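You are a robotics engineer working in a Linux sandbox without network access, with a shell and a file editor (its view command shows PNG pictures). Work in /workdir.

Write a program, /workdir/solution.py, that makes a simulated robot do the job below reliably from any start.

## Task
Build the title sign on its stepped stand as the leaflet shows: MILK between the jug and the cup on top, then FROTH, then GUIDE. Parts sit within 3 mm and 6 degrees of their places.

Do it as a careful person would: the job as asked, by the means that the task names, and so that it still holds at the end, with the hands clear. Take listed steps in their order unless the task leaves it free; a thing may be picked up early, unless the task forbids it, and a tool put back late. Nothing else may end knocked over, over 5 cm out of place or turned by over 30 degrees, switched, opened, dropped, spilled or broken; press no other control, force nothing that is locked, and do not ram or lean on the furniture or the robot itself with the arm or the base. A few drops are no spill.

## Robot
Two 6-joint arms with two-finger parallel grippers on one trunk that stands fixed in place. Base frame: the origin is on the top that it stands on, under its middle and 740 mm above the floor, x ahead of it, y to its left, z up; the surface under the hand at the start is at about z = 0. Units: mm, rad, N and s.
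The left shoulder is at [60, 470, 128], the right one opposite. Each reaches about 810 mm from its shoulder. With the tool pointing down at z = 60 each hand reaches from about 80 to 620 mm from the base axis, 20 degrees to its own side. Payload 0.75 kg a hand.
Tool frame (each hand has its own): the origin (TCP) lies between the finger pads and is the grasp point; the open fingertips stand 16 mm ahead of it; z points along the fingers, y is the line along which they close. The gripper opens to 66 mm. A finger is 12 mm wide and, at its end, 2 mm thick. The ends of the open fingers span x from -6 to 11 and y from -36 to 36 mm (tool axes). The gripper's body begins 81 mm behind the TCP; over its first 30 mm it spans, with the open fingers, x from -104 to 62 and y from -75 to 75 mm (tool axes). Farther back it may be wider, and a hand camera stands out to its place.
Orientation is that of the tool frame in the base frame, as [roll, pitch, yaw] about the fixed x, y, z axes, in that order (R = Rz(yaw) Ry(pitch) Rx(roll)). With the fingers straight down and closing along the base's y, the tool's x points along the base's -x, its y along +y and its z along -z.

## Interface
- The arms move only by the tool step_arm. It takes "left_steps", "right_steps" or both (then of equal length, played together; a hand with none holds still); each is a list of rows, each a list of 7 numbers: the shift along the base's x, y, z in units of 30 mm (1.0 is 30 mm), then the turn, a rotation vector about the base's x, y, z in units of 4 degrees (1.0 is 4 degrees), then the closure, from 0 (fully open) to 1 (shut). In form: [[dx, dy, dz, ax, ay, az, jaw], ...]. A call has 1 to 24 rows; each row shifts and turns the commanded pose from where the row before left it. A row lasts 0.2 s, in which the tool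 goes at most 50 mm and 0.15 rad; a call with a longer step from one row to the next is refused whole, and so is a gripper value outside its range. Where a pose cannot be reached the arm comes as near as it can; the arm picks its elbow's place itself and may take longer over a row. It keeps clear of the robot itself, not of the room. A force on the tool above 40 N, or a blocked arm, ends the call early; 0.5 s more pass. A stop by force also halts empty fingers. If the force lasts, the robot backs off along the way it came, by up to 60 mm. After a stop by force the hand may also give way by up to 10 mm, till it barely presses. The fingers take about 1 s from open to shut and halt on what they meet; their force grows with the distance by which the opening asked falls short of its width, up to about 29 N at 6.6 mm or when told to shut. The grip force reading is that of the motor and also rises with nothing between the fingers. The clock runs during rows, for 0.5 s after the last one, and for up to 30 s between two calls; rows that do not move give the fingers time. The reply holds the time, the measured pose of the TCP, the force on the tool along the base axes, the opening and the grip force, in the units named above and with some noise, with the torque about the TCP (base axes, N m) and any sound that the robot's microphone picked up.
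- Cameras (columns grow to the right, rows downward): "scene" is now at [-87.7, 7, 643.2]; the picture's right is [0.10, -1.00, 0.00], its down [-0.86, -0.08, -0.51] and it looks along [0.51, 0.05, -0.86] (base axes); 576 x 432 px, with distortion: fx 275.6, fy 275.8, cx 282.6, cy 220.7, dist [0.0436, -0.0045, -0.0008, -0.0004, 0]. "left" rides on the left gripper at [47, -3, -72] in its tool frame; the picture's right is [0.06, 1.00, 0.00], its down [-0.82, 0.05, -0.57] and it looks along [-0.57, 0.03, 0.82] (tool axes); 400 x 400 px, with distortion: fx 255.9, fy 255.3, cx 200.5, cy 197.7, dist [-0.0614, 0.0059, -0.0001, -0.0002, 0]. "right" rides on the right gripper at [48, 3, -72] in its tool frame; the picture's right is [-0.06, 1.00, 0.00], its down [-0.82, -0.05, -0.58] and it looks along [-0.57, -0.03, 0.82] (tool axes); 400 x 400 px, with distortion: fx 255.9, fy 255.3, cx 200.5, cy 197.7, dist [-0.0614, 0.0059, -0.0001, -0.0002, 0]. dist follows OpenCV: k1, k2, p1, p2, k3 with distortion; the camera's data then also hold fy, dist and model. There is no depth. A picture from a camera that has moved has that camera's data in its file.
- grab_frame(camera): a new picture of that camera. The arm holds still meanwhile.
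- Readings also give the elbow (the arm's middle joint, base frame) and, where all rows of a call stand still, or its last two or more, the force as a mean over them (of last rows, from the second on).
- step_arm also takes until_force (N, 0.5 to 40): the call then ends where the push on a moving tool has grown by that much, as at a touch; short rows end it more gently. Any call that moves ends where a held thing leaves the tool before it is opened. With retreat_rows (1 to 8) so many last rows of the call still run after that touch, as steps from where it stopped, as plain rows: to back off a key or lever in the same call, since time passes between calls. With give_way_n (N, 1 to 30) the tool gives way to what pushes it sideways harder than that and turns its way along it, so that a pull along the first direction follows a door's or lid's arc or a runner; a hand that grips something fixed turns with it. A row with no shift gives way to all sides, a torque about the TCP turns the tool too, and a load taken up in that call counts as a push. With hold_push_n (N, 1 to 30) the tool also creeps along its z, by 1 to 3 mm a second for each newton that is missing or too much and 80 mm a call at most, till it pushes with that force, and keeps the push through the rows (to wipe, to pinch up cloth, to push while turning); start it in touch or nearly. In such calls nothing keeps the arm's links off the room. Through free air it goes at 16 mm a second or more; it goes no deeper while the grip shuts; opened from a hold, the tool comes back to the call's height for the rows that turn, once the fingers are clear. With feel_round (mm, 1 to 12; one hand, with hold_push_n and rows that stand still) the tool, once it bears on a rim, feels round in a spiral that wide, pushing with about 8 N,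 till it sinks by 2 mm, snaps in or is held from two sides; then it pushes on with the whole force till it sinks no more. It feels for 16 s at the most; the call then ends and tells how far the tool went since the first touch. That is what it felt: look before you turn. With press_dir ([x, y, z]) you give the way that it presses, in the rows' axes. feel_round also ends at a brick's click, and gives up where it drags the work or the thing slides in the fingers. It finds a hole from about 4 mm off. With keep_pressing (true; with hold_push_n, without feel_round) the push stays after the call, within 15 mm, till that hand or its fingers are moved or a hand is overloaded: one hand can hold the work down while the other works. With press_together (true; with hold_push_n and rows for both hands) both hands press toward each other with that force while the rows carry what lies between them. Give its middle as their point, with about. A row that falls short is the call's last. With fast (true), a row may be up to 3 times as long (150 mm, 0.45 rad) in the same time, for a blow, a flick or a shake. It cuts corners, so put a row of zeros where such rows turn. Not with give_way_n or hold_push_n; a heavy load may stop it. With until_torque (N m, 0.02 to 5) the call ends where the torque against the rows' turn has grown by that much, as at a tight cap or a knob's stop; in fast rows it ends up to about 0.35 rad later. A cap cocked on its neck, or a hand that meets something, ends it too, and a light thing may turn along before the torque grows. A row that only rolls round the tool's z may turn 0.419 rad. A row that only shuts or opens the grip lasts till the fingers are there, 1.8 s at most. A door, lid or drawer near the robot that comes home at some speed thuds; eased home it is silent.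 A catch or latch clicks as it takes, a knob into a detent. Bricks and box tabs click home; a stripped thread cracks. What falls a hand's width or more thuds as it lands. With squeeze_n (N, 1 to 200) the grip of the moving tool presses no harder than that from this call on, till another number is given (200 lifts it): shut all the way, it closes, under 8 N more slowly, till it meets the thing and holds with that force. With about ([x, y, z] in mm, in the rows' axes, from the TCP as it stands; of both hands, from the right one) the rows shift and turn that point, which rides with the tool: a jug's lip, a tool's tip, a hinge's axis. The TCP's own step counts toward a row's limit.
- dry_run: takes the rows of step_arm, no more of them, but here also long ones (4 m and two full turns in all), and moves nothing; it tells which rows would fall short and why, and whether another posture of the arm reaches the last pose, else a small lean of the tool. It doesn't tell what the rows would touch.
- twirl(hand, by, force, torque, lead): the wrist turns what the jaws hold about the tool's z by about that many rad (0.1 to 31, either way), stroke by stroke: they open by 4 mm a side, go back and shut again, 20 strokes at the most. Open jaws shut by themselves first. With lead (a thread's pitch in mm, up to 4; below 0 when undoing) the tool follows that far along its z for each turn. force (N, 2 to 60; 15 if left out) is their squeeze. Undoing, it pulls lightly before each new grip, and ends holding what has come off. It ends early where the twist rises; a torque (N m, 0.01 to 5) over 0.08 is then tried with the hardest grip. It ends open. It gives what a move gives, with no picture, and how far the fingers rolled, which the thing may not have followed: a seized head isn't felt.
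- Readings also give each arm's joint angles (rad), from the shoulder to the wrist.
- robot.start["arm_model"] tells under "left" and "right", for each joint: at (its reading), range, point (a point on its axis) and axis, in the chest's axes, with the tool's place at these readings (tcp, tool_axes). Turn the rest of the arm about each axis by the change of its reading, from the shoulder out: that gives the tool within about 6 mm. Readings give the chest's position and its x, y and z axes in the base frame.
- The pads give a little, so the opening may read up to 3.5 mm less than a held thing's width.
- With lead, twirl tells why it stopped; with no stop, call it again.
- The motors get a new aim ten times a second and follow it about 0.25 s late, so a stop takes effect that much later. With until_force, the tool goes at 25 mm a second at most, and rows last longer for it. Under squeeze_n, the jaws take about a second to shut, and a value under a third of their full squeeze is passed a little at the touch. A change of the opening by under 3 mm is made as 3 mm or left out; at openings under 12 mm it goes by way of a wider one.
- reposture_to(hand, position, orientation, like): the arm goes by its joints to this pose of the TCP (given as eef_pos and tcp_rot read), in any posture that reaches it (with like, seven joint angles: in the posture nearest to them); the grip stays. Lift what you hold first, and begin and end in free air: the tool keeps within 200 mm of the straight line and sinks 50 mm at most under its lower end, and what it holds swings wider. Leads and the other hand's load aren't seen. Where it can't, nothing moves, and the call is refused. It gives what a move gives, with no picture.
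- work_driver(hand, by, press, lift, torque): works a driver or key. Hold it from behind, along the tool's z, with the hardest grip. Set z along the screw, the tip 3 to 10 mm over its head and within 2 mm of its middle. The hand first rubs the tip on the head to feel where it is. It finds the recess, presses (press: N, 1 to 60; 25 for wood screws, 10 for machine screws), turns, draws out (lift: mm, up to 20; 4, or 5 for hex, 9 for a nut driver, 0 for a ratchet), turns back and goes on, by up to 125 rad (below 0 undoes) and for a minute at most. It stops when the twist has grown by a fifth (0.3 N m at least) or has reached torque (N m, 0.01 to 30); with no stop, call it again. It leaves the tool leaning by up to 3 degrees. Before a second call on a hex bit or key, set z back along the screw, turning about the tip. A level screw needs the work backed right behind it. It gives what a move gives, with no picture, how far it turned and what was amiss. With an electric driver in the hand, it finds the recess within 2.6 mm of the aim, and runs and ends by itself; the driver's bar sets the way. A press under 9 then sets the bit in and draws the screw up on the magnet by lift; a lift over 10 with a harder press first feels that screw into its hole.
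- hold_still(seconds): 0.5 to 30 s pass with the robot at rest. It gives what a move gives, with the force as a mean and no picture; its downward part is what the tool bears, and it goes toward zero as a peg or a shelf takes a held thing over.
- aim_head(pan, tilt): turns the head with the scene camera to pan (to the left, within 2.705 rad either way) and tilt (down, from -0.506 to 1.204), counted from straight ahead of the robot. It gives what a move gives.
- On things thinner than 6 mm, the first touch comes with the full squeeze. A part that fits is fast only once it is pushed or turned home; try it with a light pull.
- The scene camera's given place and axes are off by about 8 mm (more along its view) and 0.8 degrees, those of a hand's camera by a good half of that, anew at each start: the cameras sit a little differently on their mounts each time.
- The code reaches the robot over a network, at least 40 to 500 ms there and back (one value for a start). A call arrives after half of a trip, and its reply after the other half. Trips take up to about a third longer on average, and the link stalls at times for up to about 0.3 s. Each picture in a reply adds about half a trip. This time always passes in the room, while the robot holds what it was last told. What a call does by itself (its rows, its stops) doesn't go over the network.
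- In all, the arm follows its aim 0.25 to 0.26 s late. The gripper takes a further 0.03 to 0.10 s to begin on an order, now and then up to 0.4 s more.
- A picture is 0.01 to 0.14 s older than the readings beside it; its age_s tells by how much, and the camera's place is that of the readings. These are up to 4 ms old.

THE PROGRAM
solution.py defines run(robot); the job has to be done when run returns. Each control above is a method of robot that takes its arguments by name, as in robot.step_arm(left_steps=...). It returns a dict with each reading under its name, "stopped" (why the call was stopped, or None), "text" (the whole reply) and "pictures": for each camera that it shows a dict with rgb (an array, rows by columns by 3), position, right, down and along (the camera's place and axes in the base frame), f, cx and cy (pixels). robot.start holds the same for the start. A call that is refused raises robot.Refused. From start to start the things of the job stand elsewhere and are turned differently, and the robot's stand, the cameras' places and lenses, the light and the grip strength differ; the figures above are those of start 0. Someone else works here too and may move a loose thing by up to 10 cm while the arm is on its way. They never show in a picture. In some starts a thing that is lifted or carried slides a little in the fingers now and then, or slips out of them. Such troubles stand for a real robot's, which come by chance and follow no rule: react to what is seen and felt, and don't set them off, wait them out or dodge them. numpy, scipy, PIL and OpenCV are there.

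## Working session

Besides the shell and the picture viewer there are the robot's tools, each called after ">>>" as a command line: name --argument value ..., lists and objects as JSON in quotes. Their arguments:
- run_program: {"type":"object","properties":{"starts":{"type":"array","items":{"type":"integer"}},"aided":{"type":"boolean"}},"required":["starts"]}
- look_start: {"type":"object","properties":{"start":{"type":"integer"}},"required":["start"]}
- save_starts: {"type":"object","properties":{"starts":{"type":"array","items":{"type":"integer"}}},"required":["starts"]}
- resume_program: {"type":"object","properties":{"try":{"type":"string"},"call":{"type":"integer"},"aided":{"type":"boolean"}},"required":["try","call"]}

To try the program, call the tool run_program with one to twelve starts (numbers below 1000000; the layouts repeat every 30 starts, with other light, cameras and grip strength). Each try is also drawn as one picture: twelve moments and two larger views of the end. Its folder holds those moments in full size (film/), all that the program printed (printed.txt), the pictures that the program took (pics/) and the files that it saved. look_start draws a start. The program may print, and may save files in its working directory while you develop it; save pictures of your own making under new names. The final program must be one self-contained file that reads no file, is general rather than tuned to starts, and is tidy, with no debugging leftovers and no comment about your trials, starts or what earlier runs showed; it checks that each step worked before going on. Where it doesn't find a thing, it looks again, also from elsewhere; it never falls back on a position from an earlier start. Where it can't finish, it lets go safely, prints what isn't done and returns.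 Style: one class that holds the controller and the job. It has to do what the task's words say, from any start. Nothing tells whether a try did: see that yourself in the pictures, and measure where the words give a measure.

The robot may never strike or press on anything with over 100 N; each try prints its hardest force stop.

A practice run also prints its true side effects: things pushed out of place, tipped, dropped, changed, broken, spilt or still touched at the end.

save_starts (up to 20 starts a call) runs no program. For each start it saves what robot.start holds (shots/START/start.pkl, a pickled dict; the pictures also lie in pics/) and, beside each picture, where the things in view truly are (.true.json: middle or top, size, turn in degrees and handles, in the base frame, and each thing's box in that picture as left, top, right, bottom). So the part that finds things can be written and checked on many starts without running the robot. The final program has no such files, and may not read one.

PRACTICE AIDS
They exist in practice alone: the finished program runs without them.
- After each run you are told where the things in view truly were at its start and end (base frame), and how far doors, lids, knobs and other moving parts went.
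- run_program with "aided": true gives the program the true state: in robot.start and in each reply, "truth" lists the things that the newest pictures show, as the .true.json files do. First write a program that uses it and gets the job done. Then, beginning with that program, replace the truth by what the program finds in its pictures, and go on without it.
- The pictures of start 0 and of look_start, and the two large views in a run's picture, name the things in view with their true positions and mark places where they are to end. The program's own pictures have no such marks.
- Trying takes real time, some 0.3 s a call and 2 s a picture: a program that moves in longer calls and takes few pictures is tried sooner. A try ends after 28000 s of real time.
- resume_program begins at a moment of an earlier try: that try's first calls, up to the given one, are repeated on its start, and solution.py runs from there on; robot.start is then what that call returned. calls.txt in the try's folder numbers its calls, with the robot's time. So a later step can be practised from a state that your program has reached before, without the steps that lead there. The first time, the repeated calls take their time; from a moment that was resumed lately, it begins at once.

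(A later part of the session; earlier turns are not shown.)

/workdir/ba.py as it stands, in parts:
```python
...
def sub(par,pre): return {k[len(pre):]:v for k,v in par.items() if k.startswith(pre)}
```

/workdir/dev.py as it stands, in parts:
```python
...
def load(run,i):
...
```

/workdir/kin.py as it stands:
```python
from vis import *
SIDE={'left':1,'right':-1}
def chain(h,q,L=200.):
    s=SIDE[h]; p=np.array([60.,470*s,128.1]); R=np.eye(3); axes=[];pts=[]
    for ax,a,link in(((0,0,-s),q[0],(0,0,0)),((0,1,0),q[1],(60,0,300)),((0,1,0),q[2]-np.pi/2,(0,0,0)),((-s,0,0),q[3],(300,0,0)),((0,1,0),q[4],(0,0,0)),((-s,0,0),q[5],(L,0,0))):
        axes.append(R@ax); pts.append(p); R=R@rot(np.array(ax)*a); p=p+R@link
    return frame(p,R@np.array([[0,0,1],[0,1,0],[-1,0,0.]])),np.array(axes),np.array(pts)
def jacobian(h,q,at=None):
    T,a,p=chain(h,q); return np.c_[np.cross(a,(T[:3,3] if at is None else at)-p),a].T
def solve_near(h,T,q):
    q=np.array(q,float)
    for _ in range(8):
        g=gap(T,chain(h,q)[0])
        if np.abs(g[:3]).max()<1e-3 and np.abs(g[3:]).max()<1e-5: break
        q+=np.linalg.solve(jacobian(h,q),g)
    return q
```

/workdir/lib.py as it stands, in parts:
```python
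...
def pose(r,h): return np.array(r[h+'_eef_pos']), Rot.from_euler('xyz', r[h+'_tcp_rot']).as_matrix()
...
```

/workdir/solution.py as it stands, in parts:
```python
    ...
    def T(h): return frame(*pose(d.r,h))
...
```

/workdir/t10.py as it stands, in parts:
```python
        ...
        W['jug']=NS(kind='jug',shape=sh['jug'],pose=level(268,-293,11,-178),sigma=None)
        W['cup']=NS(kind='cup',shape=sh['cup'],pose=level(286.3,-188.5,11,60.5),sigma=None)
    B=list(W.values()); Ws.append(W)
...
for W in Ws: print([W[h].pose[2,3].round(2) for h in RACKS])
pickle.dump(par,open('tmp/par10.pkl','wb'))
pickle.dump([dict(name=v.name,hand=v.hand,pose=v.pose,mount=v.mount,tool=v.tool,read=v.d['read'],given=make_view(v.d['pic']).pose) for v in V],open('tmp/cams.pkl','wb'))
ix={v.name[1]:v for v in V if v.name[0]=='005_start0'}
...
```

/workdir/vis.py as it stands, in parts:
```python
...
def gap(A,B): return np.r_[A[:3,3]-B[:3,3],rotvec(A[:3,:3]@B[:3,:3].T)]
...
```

View /workdir/tmp/a.png

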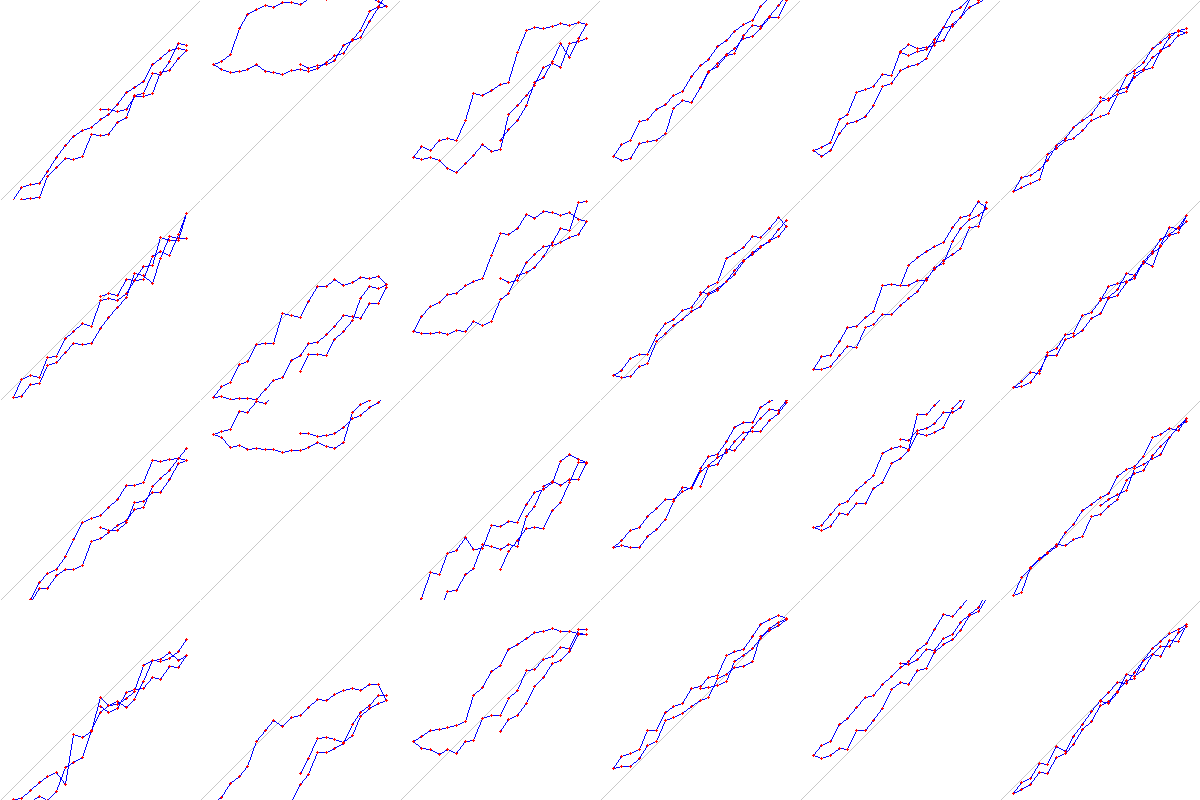

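```bash
cd /workdir && cat > t12.py <<'EOF'
from dev import *
from kin import *
np.set_printoptions(precision=1)
L=pickle.load(open(f'runs/008_start0/log.pkl','rb'))
l=[x for x in L if x['h']=='left' and x['tag'] in('tri0','creep0')]
c0=l[0]['c']; P0=chain('left',l[0]['q'])[0]
for x in l: print('%5.1f'%x['t'],((x['c']-c0)*1000)[0].round(),((x['jq']-l[0]['jq'])*1000).round().astype(int),(x['q']-x['jq'])*1000,gap(chain('left',x['q'])[0],chain('left',x['jq'])[0])[:3],(jacobian('left',x['q']).T@(x['F']*(1e-3,1e-3,1e-3,1,1,1))))
EOF
python3 t12.py
```

```text
 12.3 0.0 [0 0 0 0 0 0] [ 0.2 -1.2  2.4  1.2 -0.3  0.8] [-0.6  0.  -0.2] [-0.2 -1.  -1.5  0.1 -0.6 -0. ]
 13.3 2.0 [ 0  0  2  8 -2 -2] [ 0.2 -2.2  2.9  0.7  0.2  0.5] [-0.8  0.3  0.1] [-0.1 -1.6 -1.8  0.1 -0.6 -0. ]
 14.3 4.0 [ 0  0  5 10 -2  7] [-0.1 -1.4  2.   1.2  1.9 -1.3] [-0.8  0.4 -0. ] [-0.2 -0.8 -1.  -0.  -0.5 -0. ]
 15.3 6.0 [ 0  0  9 15  0  7] [ 0.3 -1.1  1.4  1.1  0.9  0.3] [-0.7  0.1  0.1] [-0.3 -1.8 -1.9  0.1 -0.8 -0. ]
 16.3 8.0 [ 4  2 14 17  4 14] [-0.8 -2.3  1.7  0.2  1.7  0.2] [-0.4  0.7  0.5] [-0.2 -1.5 -1.3  0.  -0.3 -0. ]
 17.6 10.0 [ 4  5 16 24 11 19] [-0.8 -1.9  0.7  1.3  0.2  0. ] [-0.2  0.3  0.7] [-0.2 -1.1 -0.3  0.   0.1 -0. ]
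 18.5 12.0 [ 4  5 19 29 11 21] [-0.1 -0.7  1.4  0.9  0.8  0.4] [-0.5  0.2 -0.1] [-0.3 -1.5 -1.7  0.1 -0.6 -0. ]
 19.5 14.0 [ 9  9 21 29 18 32] [-0.3 -4.1  3.5  0.3 -2.   0.9] [-0.4  0.5  0.8] [ 0.2 -0.2  0.2 -0.   0.2 -0.1]
 20.5 16.0 [ 9 10 21 34 19 35] [ 0.2 -1.3  0.4 -0.2  1.5  1.7] [-0.5  0.2  0.4] [ 0.1 -1.  -0.9  0.1 -0.4 -0.1]
 21.5 18.0 [12 12 25 38 23 44] [-0.1 -0.1  0.9  1.2 -0.3 -0.3] [-0.2 -0.1 -0.2] [ 0.2 -0.5  0.2  0.   0.2 -0. ]
 22.5 20.0 [14 14 26 43 26 45] [-0.3 -1.9  3.   1.2 -1.1  0.8] [-0.4  0.3  0. ] [-0.7 -1.5 -1.3 -0.1 -0.5 -0. ]
 23.5 18.0 [14 16 26 43 28 45] [ 0.1 -2.8  3.4  0.1 -1.2  1.2] [-0.6  0.3  0.2] [ 0.1 -0.5  0.2  0.1  0.5  0. ]
 24.4 16.0 [14 16 26 43 25 44] [-0.1 -1.9  2.9  0.1  0.1 -0.1] [-0.5  0.5 -0.1] [ 0.2 -0.5 -0.4  0.2  0.2  0. ]
 25.4 14.0 [12 16 26 38 21 38] [-0.1 -1.9  3.2  0.7 -0.7  0.3] [-0.5  0.3 -0.1] [-0.1  0.4  1.1 -0.1  0.8  0. ]
 26.4 12.0 [11 16 26 33 19 33] [-0.4 -1.4  2.5 -0.6 -0.7  1.3] [-0.2  0.5 -0.2] [ 0.3  0.6  1.7 -0.1  1.2  0.1]
 27.4 10.0 [ 7 16 26 29 11 25] [-0.3 -1.7  2.   1.1  0.2 -0.3] [-0.5  0.3  0.2] [ 0.1  0.3 -0.1  0.1 -0.   0. ]
 28.4 8.0 [ 6 16 26 26  4 19] [-0.8 -1.8  2.3  1.2 -1.2  0. ] [-0.1  0.3  0.2] [-0.1  0.6 -0.   0.1 -0.1  0.1]
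 29.4 6.0 [ 4 16 26 22  2 16] [ 0.1 -1.9  1.6  0.8 -0.3 -0.1] [-0.5  0.1  0.4] [ 0.2  0.9  1.3 -0.   0.8  0. ]
 30.3 4.0 [ 2 16 21 19  2  4] [-0.5 -1.9  1.5  1.  -0.3 -1. ] [-0.2  0.3  0.5] [-0.4  1.7  2.1 -0.4  0.8  0. ]
 31.3 2.0 [ 0 16 16 14  2  0] [-0.8 -1.9 -0.4  0.2  1.2  0.2] [-0.   0.4  1. ] [ 0.4  2.1  2.6 -0.2  1.   0. ]
 32.3 0.0 [-1 16 12 10  0 -2] [-1.  -3.5  3.3  1.6  0.1 -0.4] [-0.6  0.7  0.7] [ 0.1  1.8  2.3 -0.3  1.   0. ]
 33.3 -2.0 [ -3  16  12   7 -10 -12] [-1.  -3.   1.9 -0.5 -0.8  0.9] [0.  0.7 0.8] [-0.2  1.6  0.2 -0.  -0.4  0. ]
 34.2 -4.0 [ -3  14  11  -2 -10 -14] [-1.7 -1.   1.8  1.6 -0.4 -1.1] [ 0.2  0.6 -0. ] [-0.1  1.8  1.2 -0.1  0.3  0. ]
 35.2 -6.0 [ -5  14  11  -4 -16 -19] [-1.1 -2.1  2.1  1.5 -0.1 -1.3] [-0.2  0.5  0.4] [ 0.2  1.9  1.5 -0.1  0.4  0. ]
 36.2 -8.0 [ -8  14   5  -6 -19 -28] [-0.1 -1.5  1.8 -0.5  1.5  0.6] [-0.6  0.5  0. ] [-0.2  1.5  0.8 -0.1  0.1  0. ]
 37.2 -10.0 [-10  14   2  -9 -19 -33] [-0.8 -2.5  0.4  0.4  0.4  0.9] [-0.1  0.4  1.1] [ 0.2  2.2  1.8 -0.1  0.5  0. ]
 38.1 -12.0 [-14  12   0 -14 -28 -42] [ 0.  -1.7  2.9  0.8 -0.7 -0.8] [-0.5  0.2 -0.1] [-0.2  1.9  0.2 -0.  -0.6  0. ]
 39.1 -14.0 [-15   9   0 -16 -31 -47] [-1.9 -1.9  2.4  1.5 -0.  -2.3] [-0.   0.8  0.2] [-0.1  2.1  0.4 -0.1 -0.5 -0. ]
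 40.1 -16.0 [-17   2   0 -23 -43 -56] [ 0.1 -0.8  0.   0.   1.2  2.6] [-0.3  0.1  0.3] [-0.3  0.9 -1.1  0.1 -1.1  0. ]
 41.1 -18.0 [-17   2  -2 -25 -43 -56] [-0.6 -2.6  2.9  0.2 -0.9  1.7] [-0.3  0.6  0.3] [ 0.   2.4  1.9 -0.2  0.2  0. ]
 42.1 -20.0 [-19   2  -3 -34 -45 -61] [-1.7 -3.2  1.5  3.5 -0.4 -2.9] [-0.2  0.4  1.3] [-0.1  1.8  0.5 -0.1 -0.3  0. ]
 43.0 -18.0 [-21   0  -5 -34 -47 -61] [ 0.6 -2.5  3.1  1.7 -1.2 -0.6] [-0.8 -0.1  0.3] [-0.3  1.6 -0.1 -0.1 -0.9 -0. ]
 44.0 -16.0 [-21   0  -5 -32 -43 -59] [ 0.7 -3.   3.3  0.9 -2.5 -0. ] [-0.6 -0.1  0.5] [-0.5  1.  -0.8 -0.2 -1.3 -0. ]
 45.0 -14.0 [-21   0  -5 -25 -38 -56] [ 1.  -2.7  2.7  0.7  0.3  0.3] [-1.1  0.   0.4] [-0.2  1.2  0.5 -0.3 -0.4 -0. ]
 46.0 -12.0 [-14   0  -5 -25 -35 -38] [-1.1 -2.5  1.   1.5  1.8 -0.3] [-0.4  0.6  0.8] [-0.7  0.5 -0.6 -0.2 -0.8 -0. ]
 47.1 -10.0 [-12  -2  -5 -25 -33 -33] [-1.   0.7 -0.1  2.   0.9 -1.8] [ 0.   0.1 -0.2] [-0.2 -0.3 -0.9 -0.  -0.7 -0. ]
 48.0 -8.0 [-12  -2  -5 -20 -30 -30] [ 1.  -0.7  2.   0.   0.3  0.7] [-0.7 -0.1 -0.4] [ 0.1 -0.3 -0.7 -0.  -0.6 -0. ]
 49.0 -6.0 [-10  -2  -3  -9 -24 -28] [-1.3 -1.   1.9  0.7 -0.7  0.6] [ 0.1  0.5 -0.1] [-0.3 -1.  -2.2  0.1 -1.4 -0. ]
 50.0 -4.0 [-10  -2  -2  -6 -14 -23] [-0.5 -1.5  3.3  1.3 -1.8  1.1] [-0.3  0.3 -0.3] [ 0.  -0.   1.2 -0.3  0.8  0. ]
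 51.0 -2.0 [ -5   0  -2  -6 -14 -17] [-0.5 -2.6  1.7  0.3 -0.5  1.9] [-0.2  0.4  0.7] [-0.7 -1.2 -2.   0.  -1.2 -0. ]
 52.0 0.0 [ -5   0  -2   1 -10 -14] [-0.8 -2.4  2.3  0.3  1.2  1.4] [-0.5  0.7  0.3] [-0.1 -1.1 -1.6  0.1 -0.9 -0. ]
 52.9 2.0 [ -5   0   7   8  -7 -12] [-0.6 -2.8  1.3  0.3  0.2  1.6] [-0.3  0.5  0.9] [-0.4 -1.4 -1.8  0.  -0.8 -0. ]
 53.9 4.0 [-3  0  7 12 -5  2] [ 0.2 -2.2  3.3  0.6 -0.9  0.9] [-0.6  0.2 -0. ] [ 0.1 -1.3 -1.2  0.2 -0.5 -0. ]
 54.9 6.0 [-1  0 12 15 -5  4] [-0.6 -0.7  0.7  1.4  1.9  0.5] [-0.4  0.3  0.1] [-0.4 -1.  -1.3  0.  -0.7 -0. ]
 55.9 8.0 [ 4  3 12 19  5 16] [-0.5 -2.2  3.1  0.2 -0.9  1.4] [-0.3  0.5  0.1] [ 0.  -0.4  0.2 -0.1  0.2 -0. ]
 56.8 10.0 [ 4  3 18 24  5 18] [ 0.  -1.8  1.1 -0.2  0.2  1.7] [-0.3  0.3  0.4] [-0.4 -1.4 -1.5  0.  -0.5 -0. ]
 57.9 12.0 [ 9  7 18 24 12 28] [-0.5 -2.5  2.1  0.8  0.7 -0. ] [-0.5  0.5  0.5] [-0.  -0.9 -0.4  0.   0.  -0. ]
 58.9 14.0 [ 9  9 18 29 16 32] [-0.6 -2.4  1.2 -0.4 -0.1  0.1] [-0.1  0.5  0.7] [ 0.1 -0.7 -0.4 -0.  -0.1 -0. ]
 59.9 16.0 [11 12 23 33 26 40] [ 0.2 -1.   1.5  0.5 -1.   1.9] [-0.3 -0.   0. ] [-0.  -0.3  1.1 -0.3  0.9 -0. ]
 60.8 18.0 [16 14 23 34 26 45] [-0.5 -1.8  2.1 -0.3 -2.   2. ] [0.1 0.3 0.2] [ 0.1 -0.9 -0.3  0.   0.1 -0. ]
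 61.8 20.0 [16 17 23 40 30 49] [-1.1 -1.4  2.8  1.3 -1.2 -1. ] [-0.1  0.4 -0.1] [-0.1 -1.5 -1.4  0.1 -0.3 -0. ]
 64.6 20.0 [16 19 25 40 30 49] [-0.2 -2.9  1.6  0.6 -0.8  1.5] [-0.3  0.2  0.9] [-0.1 -0.5 -0.2 -0.1 -0.  -0. ]
 67.3 20.0 [16 19 25 40 30 51] [ 0.5 -2.   1.5 -0.4  0.2  0.2] [-0.5  0.2  0.4] [-0.1 -0.5  0.  -0.1  0.2  0. ]
 70.1 20.0 [16 19 25 40 30 51] [ 0.5 -1.9  2.5 -0.4 -0.7 -0.2] [-0.5  0.2  0.1] [ 0.  -0.9 -0.3 -0.   0.2 -0.1]
```

```bash
cd /workdir && sed -e 's/level(286.3,-188.5,11,60.5)/level(290,-190,11,60)/' -e 's/par10.pkl/par11.pkl/' -e 's/cams.pkl/cams2.pkl/' t10.py > t13.py && cat >> t13.py <<'EOF'
for W in Ws: print([(b.kind,b.pose[2,3].round(1)) for b in W.values()])
print(sub(par,'k_'))
EOF
time python3 t13.py
```

```text
reach 3 n 89683 meanw 0.624 rms 0.161
reach 3 n 89709 meanw 0.627 rms 0.160
reach 2 n 89739 meanw 0.633 rms 0.160
reach 2 n 89718 meanw 0.634 rms 0.160
reach 2 n 89727 meanw 0.634 rms 0.160
{'H': np.float64(42.330745576977954), 'gt': np.float64(12.092488553931904), 'fw': 34, 'fh': np.float64(3.790193205986431), 'ft': np.float64(12.073830984490533), 'tw': np.float64(18.010546516975165), 'tt': np.float64(8.04143901949654), 'th': np.float64(10.10066143747529)}
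jug [[[-16.0, 0.0], [6.8, 0.0], [6.6, 9.9], [16.9, 15.0], [16.8, 36.3], [3.1, 36.2], [2.7, 40.2], [-4.8, 40.3], [-17.3, 42.2], [-12.3, 31.3]], [[4.0, 32.3], [12.8, 32.3], [12.9, 17.5], [5.5, 13.7]]] [ 268.13 -294.21   10.44]
cup [[[-13.3, 0.0], [2.1, 0.0], [2.0, 2.1], [-0.4, 3.9], [3.0, 9.9], [7.9, 9.8], [11.9, 10.9], [16.0, 13.9], [16.8, 18.1], [15.9, 22.4], [12.6, 26.1], [8.0, 27.1], [4.9, 27.0], [5.1, 30.3], [-17.0, 30.2], [-15.9, 11.9], [-11.7, 4.1], [-14.3, 2.2]], [[4.6, 22.9], [8.1, 23.1], [11.7, 21.6], [12.7, 18.0], [11.3, 15.2], [7.9, 13.7], [4.1, 13.9]]] [ 290.79 -189.2    10.22]
[np.float64(0.09), np.float64(-0.24)]
[np.float64(0.4), np.float64(-0.1)]
[np.float64(-0.21), np.float64(0.03)]
[('stand', np.float64(0.0)), ('rail5', np.float64(0.0)), ('rack', np.float64(0.1)), ('rail5', np.float64(-0.0)), ('rail6', np.float64(-0.0)), ('rack', np.float64(-0.2)), ('D', np.float64(18.3)), ('E', np.float64(18.3)), ('F', np.float64(18.4)), ('G', np.float64(18.6)), ('H', np.float64(18.6)), ('I', np.float64(18.6)), ('I', np.float64(18.7)), ('K', np.float64(18.8)), ('L', np.float64(18.0)), ('M', np.float64(17.9)), ('O', np.float64(18.0)), ('R', np.float64(17.8)), ('T', np.float64(18.3)), ('U', np.float64(18.1)), ('jug', np.float64(10.4)), ('cup', np.float64(10.2))]
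[('stand', np.float64(0.0)), ('rail5', np.float64(-0.0)), ('rack', np.float64(0.4)), ('rail5', np.float64(0.0)), ('rail6', np.float64(-0.0)), ('rack', np.float64(-0.1)), ('D', np.float64(18.7)), ('E', np.float64(18.6)), ('F', np.float64(18.6)), ('G', np.float64(18.7)), ('H', np.float64(18.9)), ('I', np.float64(18.8)), ('I', np.float64(18.8)), ('K', np.float64(18.7)), ('L', np.float64(18.1)), ('M', np.float64(18.1)), ('O', np.float64(18.3)), ('T', np.float64(18.3)), ('U', np.float64(18.2))]
[('stand', np.float64(0.0)), ('rail5', np.float64(-0.0)), ('rack', np.float64(-0.2)), ('rail5', np.float64(0.0)), ('rail6', np.float64(-0.0)), ('rack', np.float64(0.0)), ('D', np.float64(18.1)), ('E', np.float64(18.0)), ('F', np.float64(18.0)), ('G', np.float64(18.2)), ('H', np.float64(18.3)), ('I', np.float64(18.2)), ('I', np.float64(18.2)), ('K', np.float64(18.2)), ('L', np.float64(18.1)), ('M', np.float64(18.1)), ('O', np.float64(18.4)), ('T', np.float64(18.2)), ('U', np.float64(18.2))]
{'L': np.float64(187.83759942699854), 'W': np.float64(91.79147551724606), 'H': np.float64(17.845120635407643), 'w': np.float64(20.618689700951247), 'h': np.float64(10.178003161406249), 'pitch': np.float64(46.079482454282605), 'row': np.float64(28.000486973547485)}
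real	1m26.861s
user	1m26.212s
sys	0m0.835s
```

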